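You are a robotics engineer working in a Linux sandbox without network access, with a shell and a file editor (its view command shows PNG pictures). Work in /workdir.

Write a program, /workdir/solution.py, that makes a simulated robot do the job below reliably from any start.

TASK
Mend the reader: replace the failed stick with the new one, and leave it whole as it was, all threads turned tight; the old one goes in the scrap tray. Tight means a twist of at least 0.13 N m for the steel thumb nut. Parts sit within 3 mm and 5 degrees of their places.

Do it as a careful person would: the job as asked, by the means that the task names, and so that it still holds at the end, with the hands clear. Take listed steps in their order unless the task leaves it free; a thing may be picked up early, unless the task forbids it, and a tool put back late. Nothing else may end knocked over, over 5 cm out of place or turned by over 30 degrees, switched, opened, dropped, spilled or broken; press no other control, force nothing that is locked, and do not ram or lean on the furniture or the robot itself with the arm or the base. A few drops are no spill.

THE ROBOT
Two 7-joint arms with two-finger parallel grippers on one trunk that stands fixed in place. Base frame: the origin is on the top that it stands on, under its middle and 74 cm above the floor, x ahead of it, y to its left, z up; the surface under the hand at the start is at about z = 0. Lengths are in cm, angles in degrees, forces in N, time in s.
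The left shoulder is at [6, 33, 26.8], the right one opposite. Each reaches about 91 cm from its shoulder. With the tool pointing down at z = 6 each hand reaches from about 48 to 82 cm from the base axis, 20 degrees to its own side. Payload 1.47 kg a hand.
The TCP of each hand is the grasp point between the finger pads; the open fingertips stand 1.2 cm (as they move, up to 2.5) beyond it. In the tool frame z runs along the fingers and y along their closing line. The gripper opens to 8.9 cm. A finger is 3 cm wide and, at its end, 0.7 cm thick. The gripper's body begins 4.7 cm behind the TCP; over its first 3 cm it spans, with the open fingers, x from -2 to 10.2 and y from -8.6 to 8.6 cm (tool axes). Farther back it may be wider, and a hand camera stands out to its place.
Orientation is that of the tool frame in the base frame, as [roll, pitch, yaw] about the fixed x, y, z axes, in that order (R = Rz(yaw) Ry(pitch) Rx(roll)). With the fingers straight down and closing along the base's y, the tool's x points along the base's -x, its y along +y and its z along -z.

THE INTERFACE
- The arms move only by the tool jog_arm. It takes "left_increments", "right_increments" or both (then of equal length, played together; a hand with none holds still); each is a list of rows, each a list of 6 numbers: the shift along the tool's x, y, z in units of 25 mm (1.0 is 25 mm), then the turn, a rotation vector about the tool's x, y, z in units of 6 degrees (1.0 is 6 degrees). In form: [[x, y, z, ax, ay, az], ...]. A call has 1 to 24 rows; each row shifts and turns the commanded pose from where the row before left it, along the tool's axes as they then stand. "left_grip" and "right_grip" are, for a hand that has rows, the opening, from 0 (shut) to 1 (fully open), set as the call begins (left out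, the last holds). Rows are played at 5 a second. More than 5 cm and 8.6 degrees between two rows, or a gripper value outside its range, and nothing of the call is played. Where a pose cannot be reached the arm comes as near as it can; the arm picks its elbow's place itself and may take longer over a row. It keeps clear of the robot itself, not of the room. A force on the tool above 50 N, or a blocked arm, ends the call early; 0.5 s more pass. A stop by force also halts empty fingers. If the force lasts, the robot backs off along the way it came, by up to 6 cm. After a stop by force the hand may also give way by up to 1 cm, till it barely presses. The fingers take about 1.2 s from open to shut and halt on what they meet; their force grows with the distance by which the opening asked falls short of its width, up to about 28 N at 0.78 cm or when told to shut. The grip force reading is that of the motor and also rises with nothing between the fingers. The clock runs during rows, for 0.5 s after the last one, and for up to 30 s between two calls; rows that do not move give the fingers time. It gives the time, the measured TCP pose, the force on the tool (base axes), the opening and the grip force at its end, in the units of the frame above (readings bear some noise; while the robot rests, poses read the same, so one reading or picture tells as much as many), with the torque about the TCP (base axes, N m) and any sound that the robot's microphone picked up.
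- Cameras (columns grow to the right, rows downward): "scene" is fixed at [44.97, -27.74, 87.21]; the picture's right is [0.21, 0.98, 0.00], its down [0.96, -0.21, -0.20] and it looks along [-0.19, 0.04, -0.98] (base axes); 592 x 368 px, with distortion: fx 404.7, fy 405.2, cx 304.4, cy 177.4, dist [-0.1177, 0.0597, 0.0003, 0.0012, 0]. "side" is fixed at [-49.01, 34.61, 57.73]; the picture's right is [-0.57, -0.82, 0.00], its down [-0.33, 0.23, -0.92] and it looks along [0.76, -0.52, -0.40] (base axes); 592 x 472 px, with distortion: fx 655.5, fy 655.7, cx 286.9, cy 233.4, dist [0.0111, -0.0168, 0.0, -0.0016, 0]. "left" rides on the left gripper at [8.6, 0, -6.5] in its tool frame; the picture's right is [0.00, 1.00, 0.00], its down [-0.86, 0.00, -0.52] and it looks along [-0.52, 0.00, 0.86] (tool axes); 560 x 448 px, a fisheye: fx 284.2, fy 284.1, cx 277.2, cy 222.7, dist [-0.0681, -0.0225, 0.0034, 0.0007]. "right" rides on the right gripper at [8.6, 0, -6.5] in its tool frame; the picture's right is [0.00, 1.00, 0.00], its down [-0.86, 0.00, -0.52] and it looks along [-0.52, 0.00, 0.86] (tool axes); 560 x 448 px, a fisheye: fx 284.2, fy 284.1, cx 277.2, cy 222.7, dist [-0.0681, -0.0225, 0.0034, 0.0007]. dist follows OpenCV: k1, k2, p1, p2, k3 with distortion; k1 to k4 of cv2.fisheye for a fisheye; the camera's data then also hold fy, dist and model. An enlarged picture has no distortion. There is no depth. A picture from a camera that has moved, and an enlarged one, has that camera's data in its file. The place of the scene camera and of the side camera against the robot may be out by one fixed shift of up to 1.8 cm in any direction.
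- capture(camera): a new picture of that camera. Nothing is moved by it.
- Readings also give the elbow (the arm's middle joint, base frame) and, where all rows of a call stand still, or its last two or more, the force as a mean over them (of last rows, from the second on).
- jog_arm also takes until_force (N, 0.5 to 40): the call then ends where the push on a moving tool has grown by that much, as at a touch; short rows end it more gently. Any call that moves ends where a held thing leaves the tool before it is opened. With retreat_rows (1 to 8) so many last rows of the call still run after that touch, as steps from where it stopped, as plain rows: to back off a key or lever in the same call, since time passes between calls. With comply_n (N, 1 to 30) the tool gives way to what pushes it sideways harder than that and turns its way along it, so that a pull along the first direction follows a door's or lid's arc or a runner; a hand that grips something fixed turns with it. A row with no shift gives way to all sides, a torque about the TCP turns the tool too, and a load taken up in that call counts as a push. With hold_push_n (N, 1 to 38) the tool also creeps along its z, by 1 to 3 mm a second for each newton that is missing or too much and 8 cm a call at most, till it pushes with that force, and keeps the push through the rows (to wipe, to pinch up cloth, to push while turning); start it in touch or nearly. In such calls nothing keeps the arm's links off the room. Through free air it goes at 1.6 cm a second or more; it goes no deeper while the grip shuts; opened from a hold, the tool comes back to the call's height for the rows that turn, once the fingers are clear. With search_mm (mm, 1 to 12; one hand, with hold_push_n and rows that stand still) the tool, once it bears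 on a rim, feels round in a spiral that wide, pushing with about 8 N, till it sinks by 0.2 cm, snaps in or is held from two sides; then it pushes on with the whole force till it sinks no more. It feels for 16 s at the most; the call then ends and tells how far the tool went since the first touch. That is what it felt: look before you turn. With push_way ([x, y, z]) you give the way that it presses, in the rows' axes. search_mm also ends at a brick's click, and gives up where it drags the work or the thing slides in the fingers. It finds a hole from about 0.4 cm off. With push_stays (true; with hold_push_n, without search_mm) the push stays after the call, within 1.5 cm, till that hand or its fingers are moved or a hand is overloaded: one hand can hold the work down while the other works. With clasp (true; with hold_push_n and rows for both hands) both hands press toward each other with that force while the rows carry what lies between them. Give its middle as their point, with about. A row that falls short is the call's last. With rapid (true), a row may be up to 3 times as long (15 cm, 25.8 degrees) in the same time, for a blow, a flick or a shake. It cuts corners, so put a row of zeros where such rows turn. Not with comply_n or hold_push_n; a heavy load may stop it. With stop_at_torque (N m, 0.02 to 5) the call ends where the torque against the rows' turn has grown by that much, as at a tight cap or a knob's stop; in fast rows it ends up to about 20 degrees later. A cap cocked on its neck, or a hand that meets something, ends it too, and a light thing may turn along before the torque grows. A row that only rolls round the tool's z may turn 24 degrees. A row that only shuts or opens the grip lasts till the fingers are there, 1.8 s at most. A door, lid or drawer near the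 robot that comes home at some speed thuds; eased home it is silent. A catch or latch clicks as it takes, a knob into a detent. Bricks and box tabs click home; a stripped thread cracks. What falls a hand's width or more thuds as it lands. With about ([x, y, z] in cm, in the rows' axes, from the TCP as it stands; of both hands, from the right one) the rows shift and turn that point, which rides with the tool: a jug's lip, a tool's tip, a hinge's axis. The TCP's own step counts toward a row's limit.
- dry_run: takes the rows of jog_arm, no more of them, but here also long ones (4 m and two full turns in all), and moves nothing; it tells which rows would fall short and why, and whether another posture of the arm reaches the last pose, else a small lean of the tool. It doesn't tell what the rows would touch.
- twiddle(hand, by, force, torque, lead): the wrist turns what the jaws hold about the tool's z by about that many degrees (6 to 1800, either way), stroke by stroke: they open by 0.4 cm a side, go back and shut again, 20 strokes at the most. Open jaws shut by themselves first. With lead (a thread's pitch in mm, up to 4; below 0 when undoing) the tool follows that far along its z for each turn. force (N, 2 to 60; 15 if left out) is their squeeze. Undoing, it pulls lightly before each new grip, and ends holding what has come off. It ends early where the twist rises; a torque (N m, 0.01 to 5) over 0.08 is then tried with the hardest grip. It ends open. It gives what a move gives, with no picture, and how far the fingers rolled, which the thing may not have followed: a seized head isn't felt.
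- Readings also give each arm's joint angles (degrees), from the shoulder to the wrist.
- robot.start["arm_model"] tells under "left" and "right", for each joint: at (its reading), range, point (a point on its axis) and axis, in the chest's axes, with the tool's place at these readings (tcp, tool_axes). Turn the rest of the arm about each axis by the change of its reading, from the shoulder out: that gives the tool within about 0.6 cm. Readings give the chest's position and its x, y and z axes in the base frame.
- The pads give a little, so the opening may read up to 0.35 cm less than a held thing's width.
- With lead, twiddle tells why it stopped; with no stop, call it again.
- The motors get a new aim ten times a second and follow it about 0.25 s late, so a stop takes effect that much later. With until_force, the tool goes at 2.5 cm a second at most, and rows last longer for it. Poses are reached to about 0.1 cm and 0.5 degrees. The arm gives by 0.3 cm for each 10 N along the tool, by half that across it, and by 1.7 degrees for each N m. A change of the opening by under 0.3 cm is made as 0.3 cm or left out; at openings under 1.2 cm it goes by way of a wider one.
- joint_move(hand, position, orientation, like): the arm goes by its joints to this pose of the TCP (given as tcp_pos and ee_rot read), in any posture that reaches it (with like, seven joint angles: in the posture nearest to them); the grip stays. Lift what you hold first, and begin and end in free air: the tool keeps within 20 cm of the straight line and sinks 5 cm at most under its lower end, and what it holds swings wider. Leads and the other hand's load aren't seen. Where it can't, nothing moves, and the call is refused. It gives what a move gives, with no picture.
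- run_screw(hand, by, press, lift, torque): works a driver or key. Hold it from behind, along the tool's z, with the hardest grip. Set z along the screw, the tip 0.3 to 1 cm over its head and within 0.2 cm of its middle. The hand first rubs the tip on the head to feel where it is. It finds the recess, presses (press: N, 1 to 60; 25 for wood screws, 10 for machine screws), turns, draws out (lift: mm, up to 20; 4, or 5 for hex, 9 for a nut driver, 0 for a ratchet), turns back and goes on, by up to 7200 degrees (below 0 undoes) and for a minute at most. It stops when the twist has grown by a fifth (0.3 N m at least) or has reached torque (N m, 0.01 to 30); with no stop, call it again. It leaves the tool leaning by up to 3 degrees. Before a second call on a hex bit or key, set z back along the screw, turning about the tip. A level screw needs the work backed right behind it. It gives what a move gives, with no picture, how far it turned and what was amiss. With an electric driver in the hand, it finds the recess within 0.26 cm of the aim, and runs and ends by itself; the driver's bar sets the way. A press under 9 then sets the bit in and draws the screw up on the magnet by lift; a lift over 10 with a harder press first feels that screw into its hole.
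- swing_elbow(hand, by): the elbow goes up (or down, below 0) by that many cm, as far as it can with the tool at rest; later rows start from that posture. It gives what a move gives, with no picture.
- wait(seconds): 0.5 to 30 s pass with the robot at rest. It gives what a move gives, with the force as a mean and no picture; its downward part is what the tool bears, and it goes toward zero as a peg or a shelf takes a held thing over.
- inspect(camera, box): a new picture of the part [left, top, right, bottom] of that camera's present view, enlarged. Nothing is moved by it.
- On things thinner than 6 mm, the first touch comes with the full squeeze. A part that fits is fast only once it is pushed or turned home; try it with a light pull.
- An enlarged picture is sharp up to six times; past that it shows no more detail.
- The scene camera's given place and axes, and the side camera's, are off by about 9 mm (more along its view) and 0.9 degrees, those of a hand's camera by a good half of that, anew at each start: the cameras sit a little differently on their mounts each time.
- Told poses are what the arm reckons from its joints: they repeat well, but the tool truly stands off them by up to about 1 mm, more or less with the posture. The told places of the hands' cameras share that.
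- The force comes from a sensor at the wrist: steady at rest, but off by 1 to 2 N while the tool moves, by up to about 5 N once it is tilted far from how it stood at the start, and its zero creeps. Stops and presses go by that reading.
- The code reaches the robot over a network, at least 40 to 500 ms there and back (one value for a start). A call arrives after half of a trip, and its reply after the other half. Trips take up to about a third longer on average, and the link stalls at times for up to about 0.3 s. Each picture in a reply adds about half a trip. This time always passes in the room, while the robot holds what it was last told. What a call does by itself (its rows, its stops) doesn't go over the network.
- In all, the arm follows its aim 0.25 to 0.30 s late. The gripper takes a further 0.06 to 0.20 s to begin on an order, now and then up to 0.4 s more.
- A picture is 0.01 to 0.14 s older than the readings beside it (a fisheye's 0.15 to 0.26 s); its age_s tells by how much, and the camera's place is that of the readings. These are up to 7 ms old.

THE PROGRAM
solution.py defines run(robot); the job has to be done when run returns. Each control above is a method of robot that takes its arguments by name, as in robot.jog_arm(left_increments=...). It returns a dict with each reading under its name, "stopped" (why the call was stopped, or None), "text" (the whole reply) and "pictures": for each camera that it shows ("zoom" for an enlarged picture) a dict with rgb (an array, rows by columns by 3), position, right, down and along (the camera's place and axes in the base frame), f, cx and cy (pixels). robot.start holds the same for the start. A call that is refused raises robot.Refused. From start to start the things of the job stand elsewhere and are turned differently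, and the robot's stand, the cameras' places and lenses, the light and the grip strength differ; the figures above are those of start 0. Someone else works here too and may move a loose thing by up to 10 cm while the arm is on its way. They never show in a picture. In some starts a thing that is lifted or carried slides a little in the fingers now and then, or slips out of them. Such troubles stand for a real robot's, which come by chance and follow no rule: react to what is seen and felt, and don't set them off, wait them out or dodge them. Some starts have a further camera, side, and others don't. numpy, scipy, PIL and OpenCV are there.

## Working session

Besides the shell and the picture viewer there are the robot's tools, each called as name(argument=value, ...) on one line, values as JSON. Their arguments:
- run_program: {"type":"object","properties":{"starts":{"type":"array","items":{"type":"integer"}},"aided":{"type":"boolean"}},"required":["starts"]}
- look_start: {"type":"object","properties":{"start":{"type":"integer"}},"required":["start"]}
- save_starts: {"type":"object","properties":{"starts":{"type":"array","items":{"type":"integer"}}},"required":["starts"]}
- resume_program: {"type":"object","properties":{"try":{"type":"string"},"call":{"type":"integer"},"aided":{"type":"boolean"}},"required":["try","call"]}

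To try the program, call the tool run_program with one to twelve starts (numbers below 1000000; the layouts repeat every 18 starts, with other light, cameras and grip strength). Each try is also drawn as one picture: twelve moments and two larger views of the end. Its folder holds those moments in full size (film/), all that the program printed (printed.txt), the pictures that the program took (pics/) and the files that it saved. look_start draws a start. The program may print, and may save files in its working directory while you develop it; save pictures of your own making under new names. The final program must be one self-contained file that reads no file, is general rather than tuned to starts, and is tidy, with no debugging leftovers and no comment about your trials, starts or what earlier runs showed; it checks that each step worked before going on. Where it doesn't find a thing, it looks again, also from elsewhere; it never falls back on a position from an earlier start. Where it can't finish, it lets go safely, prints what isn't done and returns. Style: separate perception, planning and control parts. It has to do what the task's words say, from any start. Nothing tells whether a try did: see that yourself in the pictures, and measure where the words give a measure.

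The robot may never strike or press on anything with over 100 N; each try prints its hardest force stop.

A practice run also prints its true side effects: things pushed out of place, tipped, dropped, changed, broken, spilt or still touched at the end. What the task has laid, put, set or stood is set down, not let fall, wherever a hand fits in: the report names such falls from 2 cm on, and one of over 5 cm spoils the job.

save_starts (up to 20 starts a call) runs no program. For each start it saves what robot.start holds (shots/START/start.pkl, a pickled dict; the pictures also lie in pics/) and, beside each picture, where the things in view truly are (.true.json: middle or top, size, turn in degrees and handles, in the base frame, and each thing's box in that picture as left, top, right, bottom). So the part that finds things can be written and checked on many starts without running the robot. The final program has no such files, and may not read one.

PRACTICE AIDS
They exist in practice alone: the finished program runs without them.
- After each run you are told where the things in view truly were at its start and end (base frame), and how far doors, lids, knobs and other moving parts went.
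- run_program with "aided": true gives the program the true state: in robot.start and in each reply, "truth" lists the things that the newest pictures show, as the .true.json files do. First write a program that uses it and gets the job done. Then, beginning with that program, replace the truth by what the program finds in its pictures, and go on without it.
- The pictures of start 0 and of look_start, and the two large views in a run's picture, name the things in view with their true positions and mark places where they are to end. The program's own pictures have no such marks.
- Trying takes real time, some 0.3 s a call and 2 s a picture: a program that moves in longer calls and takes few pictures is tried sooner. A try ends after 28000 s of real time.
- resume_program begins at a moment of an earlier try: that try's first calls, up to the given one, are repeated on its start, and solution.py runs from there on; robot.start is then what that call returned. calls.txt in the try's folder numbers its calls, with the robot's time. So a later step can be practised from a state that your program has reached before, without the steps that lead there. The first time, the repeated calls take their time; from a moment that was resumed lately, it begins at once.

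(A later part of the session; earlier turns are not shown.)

```bash
cd /workdir && cat src/27_world.py src/30_arms.py src/33_planner.py
```

```text
Place = collections.namedtuple("Place", "parent offset cost", defaults=[0.0])    # where a part may be put


class World:
    """Where everything is.  Each thing stands on the table or rides on another thing or a hand."""

    def __init__(self):
        self.places = {}

    def put(self, name, pose, parent=None):
        """Notes a thing's pose, given in its parent's frame if it has one."""
        self.places[name] = parent, pose

    def at(self, place):
        parent, offset = place[:2]
        return offset if parent is None else self.pose(parent) @ offset

    def pose(self, name):
        return self.at(self.places[name])

    def knows(self, name):
        return name in self.places and (self.parent(name) is None or self.knows(self.parent(name)))

    def parent(self, name):
        return self.places[name][0]

    def offset(self, name):
        return self.places[name][1]

    def riders(self, name):
        return [rider for rider, (parent, _) in self.places.items() if parent == name]

    def root(self, name):
        parent = self.parent(name)
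        return name if parent is None else self.root(parent)

    def things(self, without=()):
        return [name for name in self.places if name in SHAPES and name not in without and self.knows(name)]

    def shape(self, name):
        """A thing's shape together with all that rides on it."""
        whole = copy.deepcopy(SHAPES[name])
        for rider in self.riders(name):
            whole.add(SHAPES[rider], self.offset(rider))
        return whole

    def solids(self, without=()):
        return [solid.moved(self.pose(name)) for name in self.things(without) for solid in SHAPES[name].solids]


class Floor:
    """A map of the table from above: where it is bare and how high the other things may stand."""

    SLOPE, LOW_THINGS, TALL_THINGS = 2.6, 11.5, 27.0

    def __init__(self):
        self.grid = Grid((-12, -85), (80, 60), 0.4)
        self.forget()

    def forget(self):
        self.known = np.zeros(self.grid.shape, bool)
        self.clutter = np.zeros(self.grid.shape, bool)
        self.heights = np.zeros(self.grid.shape, np.float32)

    def update(self, view, world):
        """Takes in what an overhead view shows of the table between the known things."""
        grid = self.grid
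        colours, seen = grid.picture(view, 0.0)
        hidden = np.zeros(grid.shape, np.uint8)
        for name in world.things():
            corners = carry(world.pose(name), SHAPES[name].corners())
            cast = view.eye + (corners - view.eye) * view.eye[2] / (view.eye[2] - corners[:, 2:])
            grid.fill(hidden, np.vstack([corners, cast]), 1)
        seen &= grid.grown(hidden, 1.6) == 0
        near = seen & (np.linalg.norm(grid.points() - place_of(world.pose("reader")), axis=2) < 22)
        if near.sum() < 500:
            return
        marked, bright = self.marks(colours, near)
        filled = grid.closed(marked & seen, 8) & bright & seen      # blank paper between printed marks
        closed = grid.closed(marked & seen | filled, 2.8)
        self.clutter[seen] = closed[seen]
        self.known |= seen
        paper = cv2.GaussianBlur(filled.astype(np.float32), (0, 0), 3.5 / grid.step) > 0.5
        limit = np.where(grid.grown(paper, 4) > 0, self.TALL_THINGS, self.LOW_THINGS)
        heights = np.minimum(self.clutter * (1.5 + self.SLOPE * self.depth(self.clutter)), limit)
        self.heights[seen] = heights[seen]

    def marks(self, colours, near):
        """Which cells look like neither table nor mat, and which are bright."""
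        logs = np.log(colours + 12)
        warmth, greenness = logs[..., 0] - logs[..., 2], logs[..., 1] - logs[..., [0, 2]].mean(2)
        warmth = warmth - np.percentile(warmth[near], 55)
        greenness = greenness - np.median(greenness[near])
        light = logs.mean(2) - np.percentile(logs.mean(2)[near], 35)
        strokes = cv2.morphologyEx(light.astype(np.float32), cv2.MORPH_BLACKHAT, self.grid.disc(1.2))
        marked = (warmth > 0.2) | (warmth < -0.62) | (np.abs(greenness) > 0.12) | (light < -0.8) | (strokes > 0.17)
        return marked, (light > 0.1) & (np.abs(warmth) < 0.2)

    def block(self, points):
        """Notes that something stands under these points."""
        layer = np.zeros(self.grid.shape, np.float32)
        self.grid.fill(layer, points, 1)
        self.clutter |= layer > 0

    def depth(self, mask):
        """How far each cell lies inside the mask."""
        return self.grid.step * cv2.distanceTransform(mask.astype(np.uint8), cv2.DIST_L2, 5)

    def terrain(self, world, without=()):
        """The height of all that stands on the table."""
        heights = self.heights.copy()
        for name in world.things(without):
            if world.root(name) not in HANDS:
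                corners, layer = carry(world.pose(name), SHAPES[name].corners()), np.zeros_like(heights)
                self.grid.fill(layer, corners, corners[:, 2].max())
                heights = np.maximum(heights, layer)
        return heights


# ======================================================================================
# Planning
# ======================================================================================

# The robot as spheres.  Arm: (joint, {joint: cm along its axis}, radius).  Others: (x, y, z, radius).
COLUMN = [(0, {0: -24}, 6.3), (0, {0: -16}, 5.3), (0, {0: -8}, 5.6)]
UPPER_ARM = [(0, {}, 5.3), (0, {1: 7.5}, 5.3), (0, {1: 7.5, 2: 10}, 5.3), (0, {2: 12}, 5.3), (0, {2: 20}, 5.0)]
FOREARM = [(2, {}, 5.0), (3, {}, 5.0), (3, {3: -6.5}, 5.0), (4, {4: -34, 3: -5}, 5.0), (4, {4: -29}, 5.0),
           (4, {4: -22}, 4.7), (4, {4: -15}, 4.7), (4, {4: -8, 5: -5}, 4.0)]
WRIST = [(4, {5: -6.5}, 4.5), (4, {}, 4.7), (6, {6: -9}, 4.5), (6, {6: -3}, 4.3)]
HAND = np.array([(0, 0, -11, 5.3), (0, 0, -5.5, 5.5), (0, 0, 0, 2.5), (9.3, 0, -8.6, 2.8), (-4.5, 0, -10.6, 2.8)])
MAST = np.array([(0, 0, 4, 5.5), (4.5, 0, 9.3, 3.5), (-7, 0, 9.3, 4.5)]
                + [(-0.22 * (z - 10), 0, z, 2.8) for z in range(12, 66, 5)] + [(-12, 0, 74, 12)])
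HAND_BODY = np.unique(np.vstack([box_edges(box, 2.5) for box in hand_boxes(4.0)[4:-1]]), axis=0)


def gaps(first, second):
    """The least gap between two sets of spheres (..., n, 4) and (..., m, 4)."""
    first, second = first[..., :, None, :], second[..., None, :, :]
    between_middles = np.linalg.norm(first[..., :3] - second[..., :3], axis=-1)
    return (between_middles - first[..., 3] - second[..., 3]).min((-1, -2))


def tightness(room, enough, none):
    """A cost that is 0 with enough room, 1 with none, and grows on from there."""
    return np.maximum((enough - room) / (enough - none), 0) ** 2


class Chain:
    """An arm's kinematics, for many postures (n, 7) at once."""

    def __init__(self, model, chest):
        self.at, (self.low, self.high) = np.array(model["at"]), np.array(model["range"]).T
        self.points = np.array(model["point"]) + chest
        self.axes = unit(np.array(model["axis"]))
        self.side = np.sign(self.axes[0, 2])    # one arm is the other's mirror image
        self.tool = shift(*(np.array(model["tcp"]) + chest))
        self.tool[:3, :3] = Rotation.from_matrix(np.transpose(model["tool_axes"])).as_matrix()
        self.shoulder = self.points[0]

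    def forward(self, joints):
        """The tool poses, and a point and an axis for each joint."""
        pose = np.tile(np.eye(4), (len(joints), 1, 1))
        points, axes = [], []
        for point, axis, angles in zip(self.points, self.axes, np.radians(joints - self.at).T):
            points.append(pose[:, :3, :3] @ point + pose[:, :3, 3])
            axes.append(pose[:, :3, :3] @ axis)
            cross = np.cross(np.eye(3), axis)
            link = np.tile(np.eye(4), (len(joints), 1, 1))
            link[:, :3, :3] += np.multiply.outer(np.sin(angles), cross)
            link[:, :3, :3] += np.multiply.outer(1 - np.cos(angles), cross @ cross)
            link[:, :3, 3] = point - link[:, :3, :3] @ point
            pose = pose @ link
        return pose @ self.tool, np.stack(points, 1), np.stack(axes, 1)

    @staticmethod
    def jacobian(tools, points, axes):
        return np.concatenate([np.cross(axes, tools[:, None, :3, 3] - points) / 25, axes], 2).transpose(0, 2, 1)

    def solve(self, joints, goals, steps, free=False):
        """Moves the postures toward the goals; also gives how far they miss, in cm.

        free: the joints may pass their limits on the way, as when a posture is sought afresh.
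        """
        for step in range(steps + 1):
            tools, points, axes = self.forward(joints)
            turns = Rotation.from_matrix(goals[:, :3, :3] @ tools[:, :3, :3].transpose(0, 2, 1)).as_rotvec()
            errors = np.c_[(goals[:, :3, 3] - tools[:, :3, 3]) / 25, turns]
            if step == steps:
                return joints, 25 * np.linalg.norm(errors, axis=1)
            rates = self.jacobian(tools, points, axes)
            if not free:
                rates = rates * ramp(np.minimum(joints - self.low, self.high - joints), -3, 12)[:, None] ** 0.5
            square = rates @ rates.transpose(0, 2, 1) + 1e-3 * np.eye(6)
            change = np.degrees(rates.transpose(0, 2, 1) @ np.linalg.solve(square, errors[..., None]))[..., 0]
            joints = joints + change * np.minimum(1, 35 / (np.abs(change).max(1, keepdims=True) + 1e-9))
            joints = wrap(joints - 2) + 2 if free else np.clip(joints, self.low, self.high)

    def seeds(self, goals, count, random):
        """Postures, elbow up, from which to seek each goal: (goals, count, 7)."""
        bearing = np.degrees(np.arctan2(*(goals[:, 1::-1, 3] - self.shoulder[1::-1]).T))
        seeds = random.uniform([-50, -30, -70, 60, -175, -40, -175], [50, 60, 70, 165, 175, 110, 175],
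                               (len(goals), count, 7))
        seeds[:, ::2, 4] /= 4
        seeds[..., 0] += self.side * bearing[:, None]
        return seeds

    def spheres(self, tools, points, axes):
        arm = [np.c_[points[:, joint] + sum(self.side * length * axes[:, k] for k, length in along.items()),
                     np.full(len(tools), radius)] for joint, along, radius in COLUMN + UPPER_ARM + FOREARM + WRIST]
        hand = [np.c_[tools[:, :3, :3] @ sphere[:3] + tools[:, :3, 3], np.full(len(tools), sphere[3])]
                for sphere in HAND]
        return np.stack(arm + hand, 1)

    def body(self, joints):
        return self.spheres(*self.forward(np.array([joints], float)))[0]


def sweeps(shoulder, starts, goals, count):
    """Paths from starts to goals that arc about the shoulder: (2, n, count, 4, 4).

    The first set spins the tool the shorter way against the arm, the second the other way.
    """
    def polar(poses):
        x, y = (poses[:, :2, 3] - shoulder[:2]).T
        return np.c_[np.hypot(x, y), np.degrees(np.arctan2(y, x)), poses[:, 2, 3]]

    def heading(poses):
        return np.degrees(np.arctan2(poses[:, 1, 0], poses[:, 0, 0]))

    def about_z(angles):
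        return Rotation.from_rotvec(np.outer(np.radians(angles), [0, 0, 1]))

    first, change = polar(starts), polar(goals) - polar(starts)
    short = wrap(heading(goals) - heading(starts) - change[:, 1])
    begin, end = Rotation.from_matrix(starts[:, :3, :3]), Rotation.from_matrix(goals[:, :3, :3])
    lean = ((about_z(change[:, 1] + short) * begin).inv() * end).as_rotvec()
    paths = np.tile(np.eye(4), (2, len(starts), count, 1, 1))
    for k, share in enumerate(np.linspace(0, 1, count)):
        radius, bearing, z = (first + share * change).T
        paths[:, :, k, :3, 3] = np.c_[shoulder[0] + radius * np.cos(np.radians(bearing)),
                                      shoulder[1] + radius * np.sin(np.radians(bearing)), z]
        for way, spin in enumerate((short, short - np.where(short > 0, 360, -360))):
            rotation = about_z(share * (change[:, 1] + spin)) * begin * Rotation.from_rotvec(share * lean)
            paths[way, :, k, :3, :3] = rotation.as_matrix()
    return paths


def lifted(poses, height):
    """The poses, raised to this height where they are lower."""
    poses = np.array(poses)
    poses[..., 2, 3] = np.maximum(poses[..., 2, 3], height)
    return poses


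def hand_gap(first, first_opening, second, second_opening):
    """The least distance between two hands, near enough."""
    def one_way(pose, opening, other, other_opening):
        points = carry(inverse(other) @ pose, hand_points(opening))
        return min(Solid.box(*box).distance(points).min() for box in hand_boxes(other_opening))

    return min(one_way(first, first_opening, second, second_opening),
               one_way(second, second_opening, first, first_opening))


class Planner:
    """Chooses hands, postures and paths.  A cost under 2 is easy, one over 10 is not to be tried."""

    JUMP, IMPOSSIBLE = 3.0, 25.0    # the costs of a move by joints, and beyond which nothing is tried
    SAFE_HEIGHT = 34.0              # over everything on the table
    STRAY_HEIGHT = 2.4              # of a loose thing that may have been moved unseen

    def __init__(self, arms, world, floor):
        self.arms, self.world, self.floor = arms, world, floor
        self.random = np.random.default_rng(0)
        self.ground = self.wide_ground = None
        self.refresh()
        self.resting = {hand: arms[hand].chain.body(self.postures(hand, [self.rest_pose(hand)], MAST)[0][0])
                        for hand in HANDS}

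    def refresh(self):
        terrain = self.floor.terrain(self.world)
        self.ground, self.wide_ground = self.floor.grid.grown(terrain, 0.8), self.floor.grid.grown(terrain, 4)

    def rest_pose(self, hand):
        """Behind the shoulder, where neither the arm nor its shoulder is in the way."""
        chain = self.arms[hand].chain
        return (shift(*chain.shoulder[:2], self.SAFE_HEIGHT) @ turn(z=-150 * chain.side) @ shift(33)
                @ pointing_down(0))

    def obstacles(self, hand, other_at_rest=True):
        other = self.arms[other_hand(hand)]
        return np.vstack([MAST, self.resting[other.name] if other_at_rest else other.chain.body(other.joints)])

    def cost(self, hand, joints, obstacles, swing=0.0):
        """How awkward each posture is; swing is the roll that the wrist must have to spare."""
        chain, grid = self.arms[hand].chain, self.floor.grid
        tools, points, axes = chain.forward(joints)
        room = np.minimum(joints - chain.low, chain.high - joints)
        room[:, 6] -= swing
        rates = chain.jacobian(tools, points, axes)
        agility = np.sqrt(np.abs(np.linalg.eigvalsh(rates @ rates.transpose(0, 2, 1))[:, 0]))
        spheres = chain.spheres(tools, points, axes)
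        trunk, moving = np.split(spheres, [len(COLUMN + UPPER_ARM)], 1)
        limb = moving[:, :-len(HAND)]
        body = np.einsum("nij,pj->npi", tools[:, :3, :3], HAND_BODY) + tools[:, None, :3, 3]
        over_ground = np.minimum((limb[..., 2] - limb[..., 3] - grid.read(self.wide_ground, limb)).min(1),
                                 (body[..., 2] - grid.read(self.ground, body)).min(1))
        return (2 * tightness(room, 20, 3).sum(1) + 10 * tightness(room, 4, 0).sum(1)
                + 2 * tightness(agility, 0.25, 0.08)
                + 4 * tightness(gaps(spheres[:, len(COLUMN):], obstacles), 4, 0)
                + 4 * tightness(gaps(moving[:, len(FOREARM):], trunk), 4, 0)
                + 3 * tightness(over_ground, 2, -1)
                + 0.4 * (joints[:, 2] / 90) ** 2
                + 5 * ramp(np.abs(joints[:, 4]), 70, 120) + 4 * ramp(joints[:, 5], 18, -6))   # the wrist would flip

    def postures(self, hand, goals, obstacles, swing=0.0, count=20):
        """The best posture for each goal, and its cost."""
        chain, goals = self.arms[hand].chain, np.array(goals)
        seeds = chain.seeds(goals, count, self.random).reshape(-1, 7)
        joints, misses = chain.solve(seeds, np.repeat(goals, count, 0), 14, free=True)
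        costs = (self.cost(hand, joints, obstacles, swing) + 100 * ramp(misses, 0.2, 1)).reshape(-1, count)
        best = costs.argmin(1)
        return joints.reshape(-1, count, 7)[np.arange(len(goals)), best], costs.min(1)

    def follow(self, hand, joints, paths, obstacles, swing=0.0):
        """The cost of following each path (n, count, 4, 4) from each posture, and the postures at the end."""
        chain, worst = self.arms[hand].chain, np.zeros(len(joints))
        begin = self.cost(hand, joints, obstacles)
        for k in range(paths.shape[1]):
            joints, misses = chain.solve(joints, paths[:, k], 3)
            on_the_way = 0.6 * (self.cost(hand, joints, obstacles) - begin) + 100 * ramp(misses, 0.5, 1.5)
            worst = np.maximum(worst, on_the_way)
        return np.maximum(worst, self.cost(hand, joints, obstacles, swing)), joints

    def onward(self, hand, joints, starts, goals, swing=0.0):
        """The cost of going on from each start, in that posture, to its goal, over the low things."""
        paths = sweeps(self.arms[hand].chain.shoulder, lifted(starts, 10), lifted(goals, 10), 10)
        paths = np.concatenate([paths, np.broadcast_to(goals[:, None], (2, len(goals), 1, 4, 4))], 2)
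        costs, _ = self.follow(hand, np.tile(joints, (2, 1)), np.concatenate(paths), self.obstacles(hand), swing)
        return costs.reshape(2, -1).min(0)

    def choose_visit(self, tools, hands=HANDS, swing=0.0, goals=None, goal_swing=0.0, extra=0.0):
        """The hand and the index of the best of these tool poses.

        goals: for each tool pose, the tool poses one of which has to be reached next, with their costs.
        """
        self.refresh()
        tools, choices = np.array(tools), []
        for hand in hands:
            arm = self.arms[hand]
            joints, costs = self.postures(hand, tools, self.obstacles(hand), swing)
            costs = costs + extra + 0.6 * ramp(np.abs(joints - arm.joints).max(1), 30, 180)
            costs += 0.8 * (arm.at_rest and not self.arms[other_hand(hand)].at_rest)
            for index in np.argsort(costs)[:6]:
                later = 0.0
                if goals is not None and costs[index] < self.IMPOSSIBLE:
                    later = self.goal_costs(hand, joints[index], tools[index], *goals(index), goal_swing).min()
                choices.append((costs[index] + later, hand, index))
        cost, hand, index = min(choices)
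        if cost > self.IMPOSSIBLE:
            raise Failure("no hand reaches there")
        return hand, index

    def goal_costs(self, hand, joints, start, goals, extra, swing):
        count = len(goals)
        costs = self.onward(hand, np.tile(joints, (count, 1)), np.tile(start, (count, 1, 1)), goals, swing)
        if costs.min() > 2 * self.JUMP:
            costs = np.minimum(costs, self.postures(hand, goals, self.obstacles(hand), swing)[1] + 2 * self.JUMP)
        return costs + extra

    def choose_goal(self, hand, goals, extra=0.0, swing=0.0):
        """The index of the tool pose that this hand goes on to best."""
        self.refresh()
        arm = self.arms[hand]
        costs = self.goal_costs(hand, arm.joints, arm.pose, np.array(goals), extra, swing)
        if costs.min() > self.IMPOSSIBLE:
            raise Failure(f"the {hand} hand doesn't reach there")
        return costs.argmin()

    def choose_pair(self, holds, works):
        """The holding hand and the indices of the best pair among two lists of (pose, opening, cost)."""
        self.refresh()
        postures = {}
        for hand in HANDS:
            chain, column = self.arms[hand].chain, self.resting[other_hand(hand)][:len(COLUMN) + 1]
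            for role, options in (("hold", holds), ("work", works)):
                joints, costs = self.postures(hand, [option[0] for option in options], np.vstack([MAST, column]))
                postures[hand, role] = chain.spheres(*chain.forward(joints)), costs + [o[2] for o in options]
        ranked = []
        for hand in HANDS:
            (first, first_costs), (second, second_costs) = postures[hand, "hold"], postures[other_hand(hand), "work"]
            limb = -len(HAND)
            room = np.minimum(gaps(first[:, None, :limb], second[None]), gaps(first[:, None], second[None, :, :limb]))
            costs = first_costs[:, None] + second_costs[None] + 4 * tightness(room, 4, 0)
            ranked += [(cost, hand, *pair) for pair, cost in np.ndenumerate(costs)]
        best = (self.IMPOSSIBLE,)
        for cost, hand, hold, work in sorted(ranked):
            if cost >= best[0]:
                break
            gap = hand_gap(*holds[hold][:2], *works[work][:2])
            best = min(best, (cost + 6 * tightness(gap, 1.8, 0.7), hand, hold, work))
        if len(best) == 1:
            raise Failure("the hands can't work there together")
        return best[1:]

    def calibration_poses(self, hand, reader):
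        """Five tool poses over the reader, spread in roll and place, that the hand reaches with ease."""
        self.refresh()
        outward = place_of(reader)[:2] - self.arms[hand].chain.shoulder[:2]
        reach = np.linalg.norm(outward)
        middle = place_of(reader)[:2] + outward / reach * np.clip(np.clip(reach, 34, 60) - reach, -8, 8)
        pattern = [shift(y=aside) @ pointing_down(roll) for roll, aside in ((-60, 0), (-10, 6), (0, 0), (10, -6), (60, 0))]
        bearing = np.degrees(np.arctan2(outward[1], outward[0]))
        sets = np.array([[flat(*middle, 14, bearing + azimuth) @ pose for pose in pattern] for azimuth in (0, -45, 45)])
        costs = self.postures(hand, np.concatenate(sets), self.obstacles(hand))[1].reshape(len(sets), -1)
        return sets[(costs.max(1) + [0, 0.5, 0.5]).argmin()]

    def clear_height(self, hand, path):
        """The tool height at which the hand and its load pass over all things along the path."""
        points = [hand_points(self.arms[hand].opening)]
        for name in self.world.riders(hand):
            points += [carry(self.world.offset(name), points) for points in (SHAPES[name].points, SHAPES[name].corners())]
        points = np.einsum("nij,pj->npi", path[:, :3, :3], np.vstack(points))
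        ground = np.maximum(self.floor.grid.read(self.ground, points + path[:, None, :3, 3]), self.STRAY_HEIGHT)
        return (ground - points[..., 2]).max() + 1.0

    def station(self, hand, pose):
        """An upright tool pose high over this one, at an easy distance from the shoulder."""
        shoulder = self.arms[hand].chain.shoulder[:2]
        outward = pose[:2, 3] - shoulder
        place = shoulder + unit(outward) * np.clip(np.linalg.norm(outward), 30, 48)
        return shift(*place, self.SAFE_HEIGHT) @ pointing_down(yaw_of(pose))

    def approach(self, hand, goal, swing=0.0):
        """The station over a goal, the posture there that leads to the goal's best, and the cost of that."""
        obstacles, station = self.obstacles(hand, other_at_rest=False), self.station(hand, goal)
        posture, cost = self.postures(hand, [goal], obstacles, swing, count=60)
        way_up = sweeps(self.arms[hand].chain.shoulder, goal[None], station[None], 16)[0]
        return station, self.follow(hand, posture, way_up, obstacles)[1][0], cost[0]

    def route(self, hand, goal, then, swing=0.0):
        """The best path to the goal after which the pose `then` can follow, and its cost."""
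        self.refresh()
        arm, shoulder = self.arms[hand], self.arms[hand].chain.shoulder
        arcs = []
        for way, direct in enumerate(sweeps(shoulder, arm.pose[None], goal[None], 50)[:, 0]):
            least = self.clear_height(hand, direct)
            arcs += [sweeps(shoulder, lifted([arm.pose], height), lifted([goal], height), 37)[way, 0]
                     for height in (least, least + 10, self.SAFE_HEIGHT + 8)]
        paths = np.array([[*arc[::2], (arc[-1] + goal) / 2, goal, then] for arc in arcs])
        costs, _ = self.follow(hand, np.tile(arm.joints, (len(paths), 1)), paths,
                               self.obstacles(hand, other_at_rest=False), swing)
        costs += np.tile([0, 0.7, 1.4], 2) + np.repeat([0, 0.5], 3)
        arc = arcs[costs.argmin()]
        length, angle = np.sum([apart(*pair) for pair in zip(arc, arc[1:])], 0)
        rows = max(length / 3.2, angle / 7)
        arc = arc[::next((skip for skip in (36, 18, 12, 9, 6, 4, 3, 2) if 36 / skip >= rows), 1)]
        return [arc[0], *arc, arc[-1], goal], costs.min() + 8 * ramp(length, 60, 100)
```

```bash
cd /workdir && cat src/36_grasps.py src/40_arm.py
```

```text
Grasp = collections.namedtuple("Grasp", "height width opening back tilts")
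NUT_GRASP = Grasp(height=0.33, width=2.1, opening=3.2, back=0.0, tilts=(0,))
STICK_GRASP = Grasp(height=0.18, width=2.2, opening=3.2, back=0.0, tilts=(0, -14, 14))
GRASPS = {"hood": Grasp(height=1.1, width=4.8, opening=6.2, back=0.0, tilts=(0, -18, 18)),
          "heat sink": Grasp(height=0.25, width=4.4, opening=6.0, back=0.0, tilts=(0, -14, 14)),
          "plug": Grasp(height=0.22, width=1.47, opening=2.6, back=0.35, tilts=(0, -15, 15)),
          "first nut": NUT_GRASP, "second nut": NUT_GRASP, "old stick": STICK_GRASP, "new stick": STICK_GRASP}
FINGER_HALF_WIDTH = 1.5


def grasp_pose(grasp, azimuth, tilt):
    """The tool in a part's frame: jaws across the azimuth, the fingers' lowest corner at the grasp's height."""
    height = grasp.height + FINGER_HALF_WIDTH * np.sin(np.radians(abs(tilt)))
    return shift(-grasp.back, 0, height) @ pointing_down(azimuth, tilt) @ shift(z=-finger_reach(grasp.width))


def grasps_of(name, azimuths=(0, 180)):
    """The ways to hold a part, each with a cost."""
    grasp = GRASPS[name]
    return [(grasp_pose(grasp, azimuth, tilt), 1.0 * (tilt != 0) + abs(wrap(2 * azimuth)) / 100)
            for azimuth in azimuths for tilt in grasp.tilts]


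def presses(spot, sides, tilts):
    """Ways to put shut fingers on a spot of the reader, the wrist leaning to a side: (tool, opening, cost)."""
    tip = np.array([(x, y, finger_reach(0)) for x in (-FINGER_HALF_WIDTH, FINGER_HALF_WIDTH) for y in (-0.7, 0.7)])
    fingers = np.vstack([box_edges(box, 0.3) for box in hand_boxes(0)[:4]])
    options = []
    for side, tilt, azimuth in itertools.product(sides, tilts, range(0, 360, 45)):
        pose = turn(z=side) @ turn(y=tilt) @ pointing_down(azimuth)
        corners = carry(pose, tip)
        lowest = corners[corners[:, 2] < corners[:, 2].min() + 0.01].mean(0)
        pose = shift(*(spot - lowest)) @ pose
        if min(solid.distance(carry(pose, fingers)).min() for solid in SHAPES["reader"].solids[1:]) > 0.25:
            options.append((pose, 0.0, (tilt - tilts[0]) / 30 + 0.4 * (azimuth % 90 != 0)))
    return options


def stick_presses():
    """Ways to hold the reader down by its stick, leaning away from the plug."""
    top = SEATS["old stick"][2, 3] + STICK_HEIGHT
    return [(pose, opening, cost + 0.3 * (x - 1.8)) for x in (1.8, 2.9)
            for pose, opening, cost in presses((x, 0, top), (-70, -35, 0, 35, 70), (18, 27, 36))]


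def plate_presses():
    """Ways to hold the reader down by a corner of its plate, leaning away from the bay."""
    return [press for end, edge in itertools.product((-1, 1), (-1, 1))
            for press in presses((8.5 * end, 2.2 * edge, PLATE_TOP),
                                 edge * (90 - end * np.array([0, 45, 90])), (10, 20, 30))]


class Parking:
    """Finds places on the bare table for the parts that come off."""

    def __init__(self, arms, world, floor):
        self.world, self.floor = world, floor
        self.shoulders = np.array([arm.chain.shoulder[:2] for arm in arms.values()])

    @staticmethod
    def footprint(name):
        reach = GRASPS[name].opening / 2 + 1.2
        fingers = box_edges(((-1.6, 1.6), (-reach, reach), (0, 0)), 1.5)
        corners = SHAPES[name].corners()
        body = box_edges([(low, high) for low, high in zip(corners.min(0), corners.max(0) * [1, 1, 0])], 1.5)
        return np.unique(np.vstack([fingers, body]), axis=0)

    def ranked(self, name, blocked):
        """All poses with room for the part, the best first, and their costs."""
        grid, reader = self.floor.grid, self.world.pose("reader")
        room = self.floor.depth(blocked == 0)
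        places = Grid(place_of(reader) - 38, place_of(reader) + 38, 1.5).points().reshape(-1, 3)
        places = places[grid.read(room, places) > 2]
        reach = np.linalg.norm(places[:, None, :2] - self.shoulders, axis=2)
        far = (0.05 * np.linalg.norm(places - place_of(reader), axis=1)
               + 2 * (tightness(reach, 28, 20) + tightness(reach, 60, 70)).min(1))
        poses, costs = [], []
        for yaw in range(-180, 180, 15 if SHAPES[name].repeat else 60):
            rotation = turn(z=yaw_of(reader) + yaw)
            gap = grid.read(room, places[:, None] + carry(rotation, self.footprint(name))).min(1)
            poses += [shift(*place) @ rotation for place in places[gap > 0.7]]
            costs += list((far + 2 * tightness(gap, 3, 0.7) + abs(yaw) / 300)[gap > 0.7])
        if not poses:
            raise Failure(f"there is no room to put the {name} down")
        order = np.argsort(costs)
        return np.array(poses)[order], np.array(costs)[order]

    def places(self, name, count=50):
        """A spread of good places for a part that leave room for the covers still to come off."""
        floor = self.floor
        blocked = (~floor.known | floor.clutter | (floor.terrain(self.world) > 0)).astype(np.float32)
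        for later in ("heat sink", "hood"):
            if later != name and self.world.parent(later) == "reader":
                best = self.ranked(later, blocked)[0][0]
                floor.grid.fill(blocked, carry(best, 1.08 * SHAPES[later].corners()), 1)
        poses, costs = self.ranked(name, blocked)
        chosen, left = [], np.ones(len(poses), bool)
        while left.any() and len(chosen) < count:
            chosen.append(left.argmax())
            offsets = poses - poses[chosen[-1]]
            left &= (np.linalg.norm(offsets[:, :2, 3], axis=1) > 5) | (np.linalg.norm(offsets[:, :2, 0], axis=1) > 0.7)
        return [Place(None, poses[k], costs[k]) for k in chosen]


# ======================================================================================
# Control
# ======================================================================================

STILL, UP = np.zeros(6), np.array([0.0, 0.0, 1.0])


class Arm:
    """One arm with its gripper and camera.

    pose is where the tool is read to be.  aim is where it was told to be, which is what rows start from;
    the two differ by the arm's give while it is strained by a push or pull.
    """

    ROW_UNITS, FULL_OPENING = np.array([2.5, 2.5, 2.5, 6, 6, 6]), 8.9

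    def __init__(self, robot, name, world):
        self.robot, self.name, self.world = robot, name, world
        self.chain = Chain(robot.start["arm_model"][name], robot.start["chest position"])
        self.camera = Camera(robot, name)
        self.at_rest = self.strained = False
        self.read(robot.start)
        self.aim, self.free_force = self.pose, self.force
        self.mount = inverse(self.pose) @ self.camera.first.pose

    def read(self, reply):
        self.pose = shift(*reply[f"{self.name}_tcp_pos"])
        self.pose[:3, :3] = Rotation.from_euler("xyz", reply[f"{self.name}_ee_rot"], degrees=True).as_matrix()
        self.joints = np.array(reply[f"{self.name}_joint angles"])
        self.force, self.torque = np.array(reply[f"{self.name}_force"]), np.array(reply[f"{self.name}_wrist_torque"])
        self.opening = reply[f"{self.name}_grip_width"]
        self.heard = reply.get("heard")
        self.world.put(self.name, self.pose)

    @property
    def load(self):
        """The name of the part in the fingers, if any."""
        return next(iter(self.world.riders(self.name)), None)

    def call(self, control, **arguments):
        try:
            reply = getattr(self.robot, control)(**arguments)
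        except self.robot.Refused as refusal:
            raise Failure(f"the robot refused a move ({refusal})") from refusal
        self.read(reply)
        return reply["stopped"]

    def jog(self, steps, opening=None, **options):
        """Plays steps along the tool's axes; gives the reason if they were cut short."""
        options[f"{self.name}_increments"] = (np.array(steps) / self.ROW_UNITS).tolist()
        if opening is not None:
            options[f"{self.name}_grip"] = float(np.clip(opening / self.FULL_OPENING, 0, 1))
        stopped = self.call("jog_arm", **options)
        self.track(functools.reduce(nudge, steps, self.aim), stopped)
        return stopped

    def track(self, aim, stopped):
        """Notes the aim after a move.  The tool stands a little off it by chance, so readings count in part."""
        if self.strained and not stopped:
            self.aim = aim
        elif not stopped and self.is_at(aim, 0.16, 0.8):
            self.aim = nudge(aim, 0.3 * between(aim, self.pose))
        else:
            self.aim = self.pose
        self.feel_load(stopped)

    def feel_load(self, stopped):
        """Raises Dropped if the fingers have closed where the load was."""
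        name = self.load
        if name and stopped:
            self.call("wait", seconds=0.6)
        if name and abs(self.opening - GRASPS[name].width) > 0.4:
            pose = self.world.pose(name)
            self.world.put(name, flat(*place_of(pose)[:2], 0, yaw_of(pose)))
            self.strained = False
            raise Dropped(f"the {name} slipped out of the fingers")

    def grip(self, opening):
        self.jog([STILL], opening)

    def glide(self, poses, pace=3.5, opening=None, **options):
        """Goes straight through the poses at so many cm a row; a pose given twice is a short halt."""
        steps, here = [], self.aim
        for pose in poses:
            distance, angle = apart(here, pose)
            count = int(max(distance / pace, angle / 7.5)) + 1
            way, rotation = (place_of(pose) - place_of(here)) / count, between(here, pose)[3:] / count
            for _ in range(count):
                steps.append(np.r_[way @ here[:3, :3], rotation])
                here = nudge(here, steps[-1])
        steps.append(STILL)
        for first in range(0, len(steps), 24):
            stopped = self.jog(steps[first:first + 24], opening, **options)
            if stopped:
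                return stopped
        return None

    def is_at(self, pose, distance=0.6, angle=2.5):
        return bool(np.all(np.less(apart(self.pose, pose), (distance, angle))))

    def move(self, *poses, pace=3.5):
        """Goes through free air."""
        stopped = self.glide(poses, pace)
        if stopped or not self.is_at(poses[-1], 1.5, 5):
            raise Failure(f"the {self.name} arm did not get there ({stopped or 'out of reach'})")

    def settle(self, pose):
        """Goes to a nearby pose and makes up for the small errors of the move."""
        for _ in range(3):
            if np.any(np.greater(apart(self.aim, pose), (0.035, 0.25))):
                self.move(pose, pace=1.5)

    def feel(self, pose, force, pace):
        """Goes toward a pose until it touches something; tells whether it did."""
        return self.glide([pose], pace, until_force=force) is not None

    def rise(self, height, pace=1.5):
        self.move(raised(self.aim, height), pace=pace)

    def jump(self, pose, posture):
        """Goes by the joints, which can change the arm's posture; tells whether the robot found a way."""
        angles = Rotation.from_matrix(pose[:3, :3]).as_euler("xyz", degrees=True)
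        try:
            stopped = self.call("joint_move", hand=self.name, position=place_of(pose).tolist(),
                                orientation=angles.tolist(), like=np.asarray(posture).tolist())
        except Failure:
            return False
        self.track(pose, stopped)
        return not stopped

    def step_along(self, way, length):
        return np.r_[length * way @ self.pose[:3, :3], 0, 0, 0]

    @property
    def push(self):
        """The force on the tool, less what was read when it was last known to be free."""
        return self.force - self.free_force

    def zero_force(self):
        self.free_force = self.force

    def urge(self, way, limit, travel):
        """Pushes or pulls bit by bit; true once it clicks or has come so far with little force."""
        start, self.strained = place_of(self.pose), True
        for _ in range(30):
            stopped = self.jog([self.step_along(way, 0.07)] * 2 + [STILL])
            resistance = -self.push @ way
            if self.heard:
                return True
            if stopped or resistance > limit or (place_of(self.pose) - start) @ way > travel:
                return not stopped and resistance < 4
        return False

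    def bear(self, force):
        """Leans on what it touches until the tool bears this force; tells whether it does."""
        start, self.strained = place_of(self.pose), True
        for _ in range(14):
            surplus = self.push - force
            if np.linalg.norm(surplus) < 2.5:
                return True
            step = self.step_along(unit(surplus), min(0.013 * np.linalg.norm(surplus), 0.14))
            if self.jog([step, step, STILL]) or np.linalg.norm(place_of(self.pose) - start) > 0.8:
                break
        return False

    def ease(self):
        """Takes the strain off the tool without moving it."""
        self.glide([self.pose], 0.3)
        self.strained = False

    def wiggle(self):
        """Circles on what it touches, pressing lightly, so that a part finds its hole."""
        pressed, self.strained = raised(self.aim, -0.2), True
        rings = np.vstack([polygon(0, 0, radius, 8) for radius in (0.15, 0.26)])
        self.glide([pressed] + [shift(x, y) @ pressed for x, y in rings] + [pressed])
        self.ease()


class Mover:
    """Brings the hands from place to place."""

    def __init__(self, robot):
        self.world, self.floor = World(), Floor()
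        self.arms = {hand: Arm(robot, hand, self.world) for hand in HANDS}
        self.planner = Planner(self.arms, self.world, self.floor)

    def travel(self, arm, goal, then=None, swing=0.0):
        """Goes over all things to the goal, in a posture from which the pose `then` can follow."""
        then = goal if then is None else then
        arm.at_rest = False
        for attempt in range(3):
            path, cost = self.planner.route(arm.name, goal, then, swing)
            station, posture, least = self.planner.approach(arm.name, then, swing)
            if attempt or cost > least + self.planner.JUMP * (2 if arm.load else 1):
                self.regroup(arm, station, posture)
                path, _ = self.planner.route(arm.name, goal, then, swing)
            if self.follow(arm, path):
                return
        raise Failure(f"the {arm.name} arm finds no way there")

    @staticmethod
    def follow(arm, path):
        if arm.is_at(path[-1], 0.15, 0.6):
            return True
        return not arm.glide(path, 2.2 if arm.load else 3.5) and arm.is_at(path[-1])

    def regroup(self, arm, station, posture):
        """Goes up, and by the joints to a posture high over the table."""
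        above = self.planner.station(arm.name, arm.pose)
        self.follow(arm, self.planner.route(arm.name, above, above)[0])
        if not arm.jump(station, posture):
            arm.jump(*self.planner.approach(arm.name, above)[:2])
            if not arm.jump(station, posture):
                self.follow(arm, self.planner.route(arm.name, station, station)[0])
                arm.jump(station, posture)

    def rest(self, arm):
        if not arm.at_rest:
            self.travel(arm, self.planner.rest_pose(arm.name))
            arm.at_rest = True

    def use(self, hand):
        """Gets the other arm out of the way."""
        self.rest(self.arms[other_hand(hand)])
        return self.arms[hand]
```

```bash
cd /workdir && cat src/43_scout.py src/46_handler.py
```

```text
class Scout(Mover):
    """Looks for things, moving the cameras where it must."""

    SURE, CLEAR = 0.52, 0.74    # the ratings from which a thing counts as seen, and as seen beyond doubt
    READER_SLACK = (0, 0, 0.15, 0.3, 0.3, 0)

    def __init__(self, robot):
        super().__init__(robot)
        self.overhead = Camera(robot, "scene")
        self.overhead_pose = self.overhead.first.pose

    def view(self, arm, points=None):
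        """A view from a hand, or from the overhead camera if there is no arm."""
        if arm is None:
            spheres = np.vstack([MAST[:-1]] + [each.chain.body(each.joints) for each in self.arms.values()])
            return self.overhead.view(self.overhead_pose, [Ball(ball[:3], ball[3] + 1.5) for ball in spheres], points)
        other = self.arms[other_hand(arm.name)]
        screens = [solid.grown(0.15) for solid in hand_solids(arm.pose, arm.opening)[:5]]
        if not other.at_rest:
            screens += [solid.grown(0.3) for solid in hand_solids(other.pose, other.opening)]
        return arm.camera.view(arm.pose @ arm.mount, screens, points, arm.pose)

    def rate(self, arm, name, guess, focus=None):
        """Looks closely for a thing at about this pose.  Other things, and so its twin, can't be taken for it."""
        world = self.world
        shape = world.shape(name)
        view = self.view(arm, frame_of(shape, guess, 1.2) if focus is None else around(focus, 6.5, 4.2, 1))
        others = [solid.grown(0.15) for solid in world.solids(without=[name, *world.riders(name)])]
        return identify(view, shape, guess, others, self.READER_SLACK if name == "reader" and arm else STILL)

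    def sightings(self, arm, name, middle, reach):
        """Searches a whole picture for a thing and rates the likeliest places."""
        shape = self.world.shape(name)
        for guess in search(self.view(arm), shape, middle, reach):
            if self.world.knows(name):      # of the ways round that look alike, it is the nearest
                change = wrap(yaw_of(self.world.pose(name)) - yaw_of(guess))
                guess = guess @ turn(z=180 * (abs(change) > 90) if shape.repeat else change)
            yield self.rate(arm, name, guess)

    def note(self, name, sightings):
        """Takes the first clear sighting, or else the best; tells whether that was good enough."""
        best = Sighting(self.SURE, None)
        for sighting in sightings:
            best = best_of([best, sighting])
            if best.rating > self.CLEAR:
                break
        if best.pose is not None:
            self.world.put(name, best.pose)
        return best.pose is not None

    def spot(self, arm, name, middle, reach):
        return self.note(name, self.sightings(arm, name, middle, reach))

    def find(self, arm, name):
        """Looks for a thing that is not where it was: nearby, from higher up, then all over the table."""
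        last = self.world.pose(name)
        for height in (14, 22, 30):
            if arm.pose[2, 3] < height:
                arm.glide([lifted(arm.pose, height)])
            if self.spot(arm, name, place_of(last), 14):
                return
        self.discover(name)

    def discover(self, name):
        """Searches the whole table, from above and then with the free hands."""
        for arm in self.arms.values():
            self.rest(arm)
        if self.spot(None, name, (32, -20), 48):
            return
        for arm in (arm for arm in self.arms.values() if not arm.load):
            for bearing, azimuth in ((-35, 60), (20, -100), (20, 90), (65, -110), (65, 60)):
                station = shift(*arm.chain.shoulder[:2], 30) @ turn(z=bearing * arm.chain.side) @ shift(32)
                self.travel(self.use(arm.name), station @ pointing_down(azimuth * arm.chain.side))
                if self.spot(arm, name, place_of(station), 26):
                    return
        raise Failure(f"the {name} is nowhere to be seen")

    def locate(self, arm, name, focus=None):
        """Notes where a thing, with all that rides on it, is now; true if about where it was thought."""
        name = self.world.root(name)
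        before = self.world.pose(name)
        here = self.rate(arm, name, flat(*place_of(before)[:2], 0, yaw_of(before)), focus)
        if not self.note(name, itertools.chain([here], self.sightings(arm, name, place_of(before), 12))):
            self.find(arm, name)
            return False
        distance, angle = apart(before, self.world.pose(name))
        return distance < 1.3 and angle < 8

    def refit(self, arm, name, spans):
        """Looks how a part sits on its parent or in the fingers; tells whether it was seen there."""
        world, shape = self.world, SHAPES[name]
        guess, parent = world.pose(name), world.parent(name)
        view = self.view(arm, frame_of(shape, guess, 0.6))
        slack = (0.03, 0.03, 0.03, 0.3, 0.3, 0.3 * bool(shape.repeat))
        rating, pose = best_fit(view, shape, guess, spans, slack, world.solids(without=[name]))
        if rating > self.SURE:
            world.put(name, inverse(world.pose(parent)) @ pose, parent)
        return rating > self.SURE

    def map_table(self):
        self.floor.update(self.view(None), self.world)

    def align_overhead(self):
        """Corrects the overhead camera's place by the reader, which the hands have measured."""
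        measured = self.world.pose("reader")
        if self.spot(None, "reader", place_of(measured), 5):
            self.overhead_pose = shift(*place_of(measured) - place_of(self.world.pose("reader"))) @ self.overhead_pose
        self.world.put("reader", measured)

    def calibrate(self, arm):
        """Finds how the hand's camera sits on the hand, from five views of the reader."""
        for _ in range(4):
            stations = self.planner.calibration_poses(arm.name, self.world.pose("reader"))
            self.travel(arm, raised(stations[0], 6), stations[0])
            if not self.spot(arm, "reader", place_of(self.world.pose("reader")), 7):
                self.find(arm, "reader")
                continue
            shape, pose = self.world.shape("reader"), self.world.pose("reader")
            views, poses = [], []
            for station in self.planner.calibration_poses(arm.name, pose):
                self.travel(arm, station)
                view = self.view(arm, frame_of(shape, pose, 1.5))
                fit = fit_shape([view], shape, pose, (1.6, 1.6, 1.2, 0, 0, 2.5), (0, 0, 0, 1, 1, 0))
                if fit.found > self.SURE:
                    views.append(view)
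                    poses.append(fit.pose)
            if len(views) >= 4:
                mount, pose, miss = fit_mount(views, shape, poses, arm.mount)
                if miss < 0.9:
                    arm.mount = mount
                    self.world.put("reader", pose)
                    return
        raise Failure(f"the {arm.name} camera could not be calibrated")


class Handler(Scout):
    """Takes parts, carries them and sets them down."""

    HOVER = 4.5     # how far over its work a hand stops to look
    TRIES = ((0, 0), (0, 0.1), (0, -0.1), (0.12, 0), (-0.12, 0))

    def __init__(self, robot):
        super().__init__(robot)
        self.parking = Parking(self.arms, self.world, self.floor)

    def goals(self, places, grasp):
        """The tool poses that put a part, held like this, in each place, and their costs."""
        return np.array([self.world.at(place) @ grasp for place in places]), np.array([p.cost for p in places])

    def reach_for(self, name, places=(), swing=0.0, place_swing=0.0):
        """Brings an open hand over a part and measures it; gives the arm and the grasp.

        places: where the part may have to go next.
        """
        world = self.world
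        for _ in range(5):
            free_yaw = not SHAPES[name].repeat and world.root(name) != "reader"
            options = [(turn(z=yaw), *grasp) for yaw in range(0, 360, 30 if free_yaw else 360)
                       for grasp in grasps_of(name)]
            hand, index = self.planner.choose_visit(
                [world.pose(name) @ spin @ grasp for spin, grasp, _ in options], swing=swing,
                goals=(lambda k: self.goals(places, options[k][1])) if places else None, goal_swing=place_swing,
                extra=np.array([cost for _, _, cost in options]))
            spin, grasp, _ = options[index]
            world.put(name, world.offset(name) @ spin, world.parent(name))
            arm, tool = self.use(hand), world.pose(name) @ grasp
            arm.grip(GRASPS[name].opening)
            self.travel(arm, raised(tool, self.HOVER), tool, swing)
            if self.locate(arm, name, world.pose(name) if world.root(name) == "reader" else None):
                return arm, grasp
        raise Failure(f"the {name} does not stay where it is seen")

    def come_down(self, arm, tool, way=UP):
        """Brings the fingers round a part, from that side; tells whether they got there freely."""
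        above = shift(*2.4 * way) @ tool
        if arm.feel(above, 6, 0.5):
            return False
        arm.settle(above)
        arm.zero_force()
        return not arm.feel(tool, 5, 0.4) and arm.is_at(tool, 0.25) or arm.is_at(tool, 0.12)

    def close_on(self, arm, grasp):
        """Shuts the fingers hard; tells whether they hold something of the grasp's width."""
        arm.grip(grasp.width - 1)
        return abs(arm.opening - grasp.width) < 0.25

    def attach(self, arm, name, tool):
        """Notes that the fingers shut on the part at this tool pose, which centred and squared it."""
        held = inverse(tool) @ self.world.pose(name)
        square = turn(y=np.degrees(np.arctan2(held[0, 2], held[2, 2]))) @ turn(z=0 if held[1, 1] > 0 else 180)
        self.world.put(name, shift(held[0, 3], 0, held[2, 3]) @ square, arm.name)

    def release(self, arm, place):
        name = arm.load
        self.world.put(name, place.offset, place.parent)
        arm.grip(GRASPS[name].opening)
        arm.rise(self.HOVER)

    def take(self, name, places, place_swing=0.0):
        """Picks a part up; gives the arm that has it."""
        world = self.world
        for _ in range(4):
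            arm, grasp = self.reach_for(name, places, place_swing=place_swing)
            parent, offset = world.parent(name), world.offset(name)
            if self.come_down(arm, world.pose(name) @ grasp) and self.close_on(arm, GRASPS[name]):
                tool = arm.pose
                self.attach(arm, name, tool)
                arm.feel(raised(tool, 2.2), 9, 0.25)
                if arm.push[2] > -4:    # more would be the reader, caught on the part
                    return arm
                arm.feel(tool, 8, 0.3)
                world.put(name, offset, parent)
            arm.grip(GRASPS[name].opening)
            arm.rise(self.HOVER)
        raise Failure(f"the {name} could not be picked up")

    def carry_to(self, arm, places, swing=0.0):
        """Carries the load over one of its places, measures both and gives that place."""
        world, name = self.world, arm.load
        long_part = SHAPES[name].radius > 6
        for _ in range(5):
            tools, costs = self.goals(places, inverse(world.offset(name)))
            index = self.planner.choose_goal(arm.name, tools, costs, swing)
            place, hover = places[index], raised(tools[index], 3.0)
            if place.parent and long_part:      # it would hide its place
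                sides = np.array([hover @ shift(y=aside) for aside in (-7, 7)])
                hover = sides[self.planner.choose_goal(arm.name, sides)]
                hover = lifted(hover, self.planner.clear_height(arm.name, hover[None]))
            self.travel(arm, hover, tools[index], swing)
            focus = world.at(place) if place.parent == "reader" and not long_part else None
            if place.parent is None or self.locate(arm, place.parent, focus):
                self.check_load(arm)
                return place
        raise Failure(f"the place for the {name} does not stay where it is seen")

    def check_load(self, arm):
        """Measures how the load sits in the fingers, in which it may have slid."""
        for spans in ((0.4, 0, 0.3, 0, 5, 0), (1.2, 0, 0.8, 0, 16, 0)):
            if self.refit(arm, arm.load, spans):
                return

    def tool_for(self, arm, pose):
        return pose @ inverse(self.world.offset(arm.load))

    def height_over(self, arm, pose):
        return (inverse(pose) @ self.world.pose(arm.load))[2, 3]

    def set_down(self, arm, pose):
        """Lowers the load until it stands at this pose; tells whether it does."""
        tool = self.tool_for(arm, pose)
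        arm.settle(raised(tool, self.height_over(arm, pose)))
        if not arm.feel(raised(tool, 0.5), 5, 0.4):
            arm.feel(raised(tool, -0.4), 3.5, 0.1)
        return self.height_over(arm, pose) < 0.35

    def thread_on(self, arm, pose, depth):
        """Starts the load on studs or in a hole that it meets so far above this pose."""
        for x, y in self.TRIES:
            tool = self.tool_for(arm, pose @ shift(x, y))
            arm.move(raised(tool, self.height_over(arm, pose)), raised(tool, depth + 0.35), pace=1.5)
            arm.settle(raised(tool, depth + 0.35))
            arm.zero_force()
            for wiggled in (False, True):
                if wiggled:
                    arm.wiggle()
                arm.feel(raised(arm.aim, depth - 0.5 - self.height_over(arm, pose)), 4.5, 0.09)
                if self.height_over(arm, pose) < depth - 0.3:
                    return True
            arm.rise(0.5)
        return False

    def slide_on(self, arm, pose, depth):
        """Starts the load like that and lowers it all the way; tells whether it is down."""
        if not self.thread_on(arm, pose, depth):
            return False
        arm.feel(raised(arm.aim, -self.height_over(arm, pose) - 0.1), 7, 0.12)
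        return self.height_over(arm, pose) < 0.18

    def transfer(self, name, places, lower, swing=0.0, arm=None):
        """Takes a part, unless an arm has it already, and puts it in one of its places.

        places: gives those places.  lower: brings an arm's load down to a pose and tells whether it went.
        """
        for _ in range(5):
            try:
                choices = places()
                arm = arm or self.take(name, choices, swing)
                place = self.carry_to(arm, choices, swing)
                if lower(arm, self.world.at(place)):
                    self.release(arm, place)
                    if self.confirm(arm, name):
                        return arm
                    arm = None
                else:
                    arm.rise(2.5)
                    if place.parent is None:
                        self.floor.block(carry(place.offset, SHAPES[name].corners()))
            except Dropped as drop:
                print(f"{drop}; looking for it")
                self.after_drop(name)
                arm = None
        raise Failure(f"the {name} does not go into its place")

    def confirm(self, arm, name):
        """Looks whether a part that was let go sits in its place."""
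        world = self.world
        parent, meant = world.parent(name), world.offset(name)
        self.locate(arm, name, world.pose(name) if world.root(name) == "reader" else None)
        if parent is None:
            return True
        seen = self.refit(arm, name, (0.5, 0.5, 0, 0, 0, 3 * bool(SHAPES[name].repeat)))
        distance, angle = apart(meant, world.offset(name))
        print("CONFIRM", name, seen, between(meant, world.offset(name)).round(2))
        if SHAPES[name].repeat < 360:   # it is centred by its bore or pin
            world.put(name, meant, parent)
        return parent == "tray" or seen and distance < 0.35 and angle < 2.5

    def after_drop(self, name):
        arm = next(arm for arm in self.arms.values() if not arm.at_rest)
        arm.grip(GRASPS[name].opening)
        self.find(arm, name)

    def park(self, name, arm=None):
        """Moves a part to the bare table."""
        self.transfer(name, lambda: self.parking.places(name), self.set_down, arm=arm)
```

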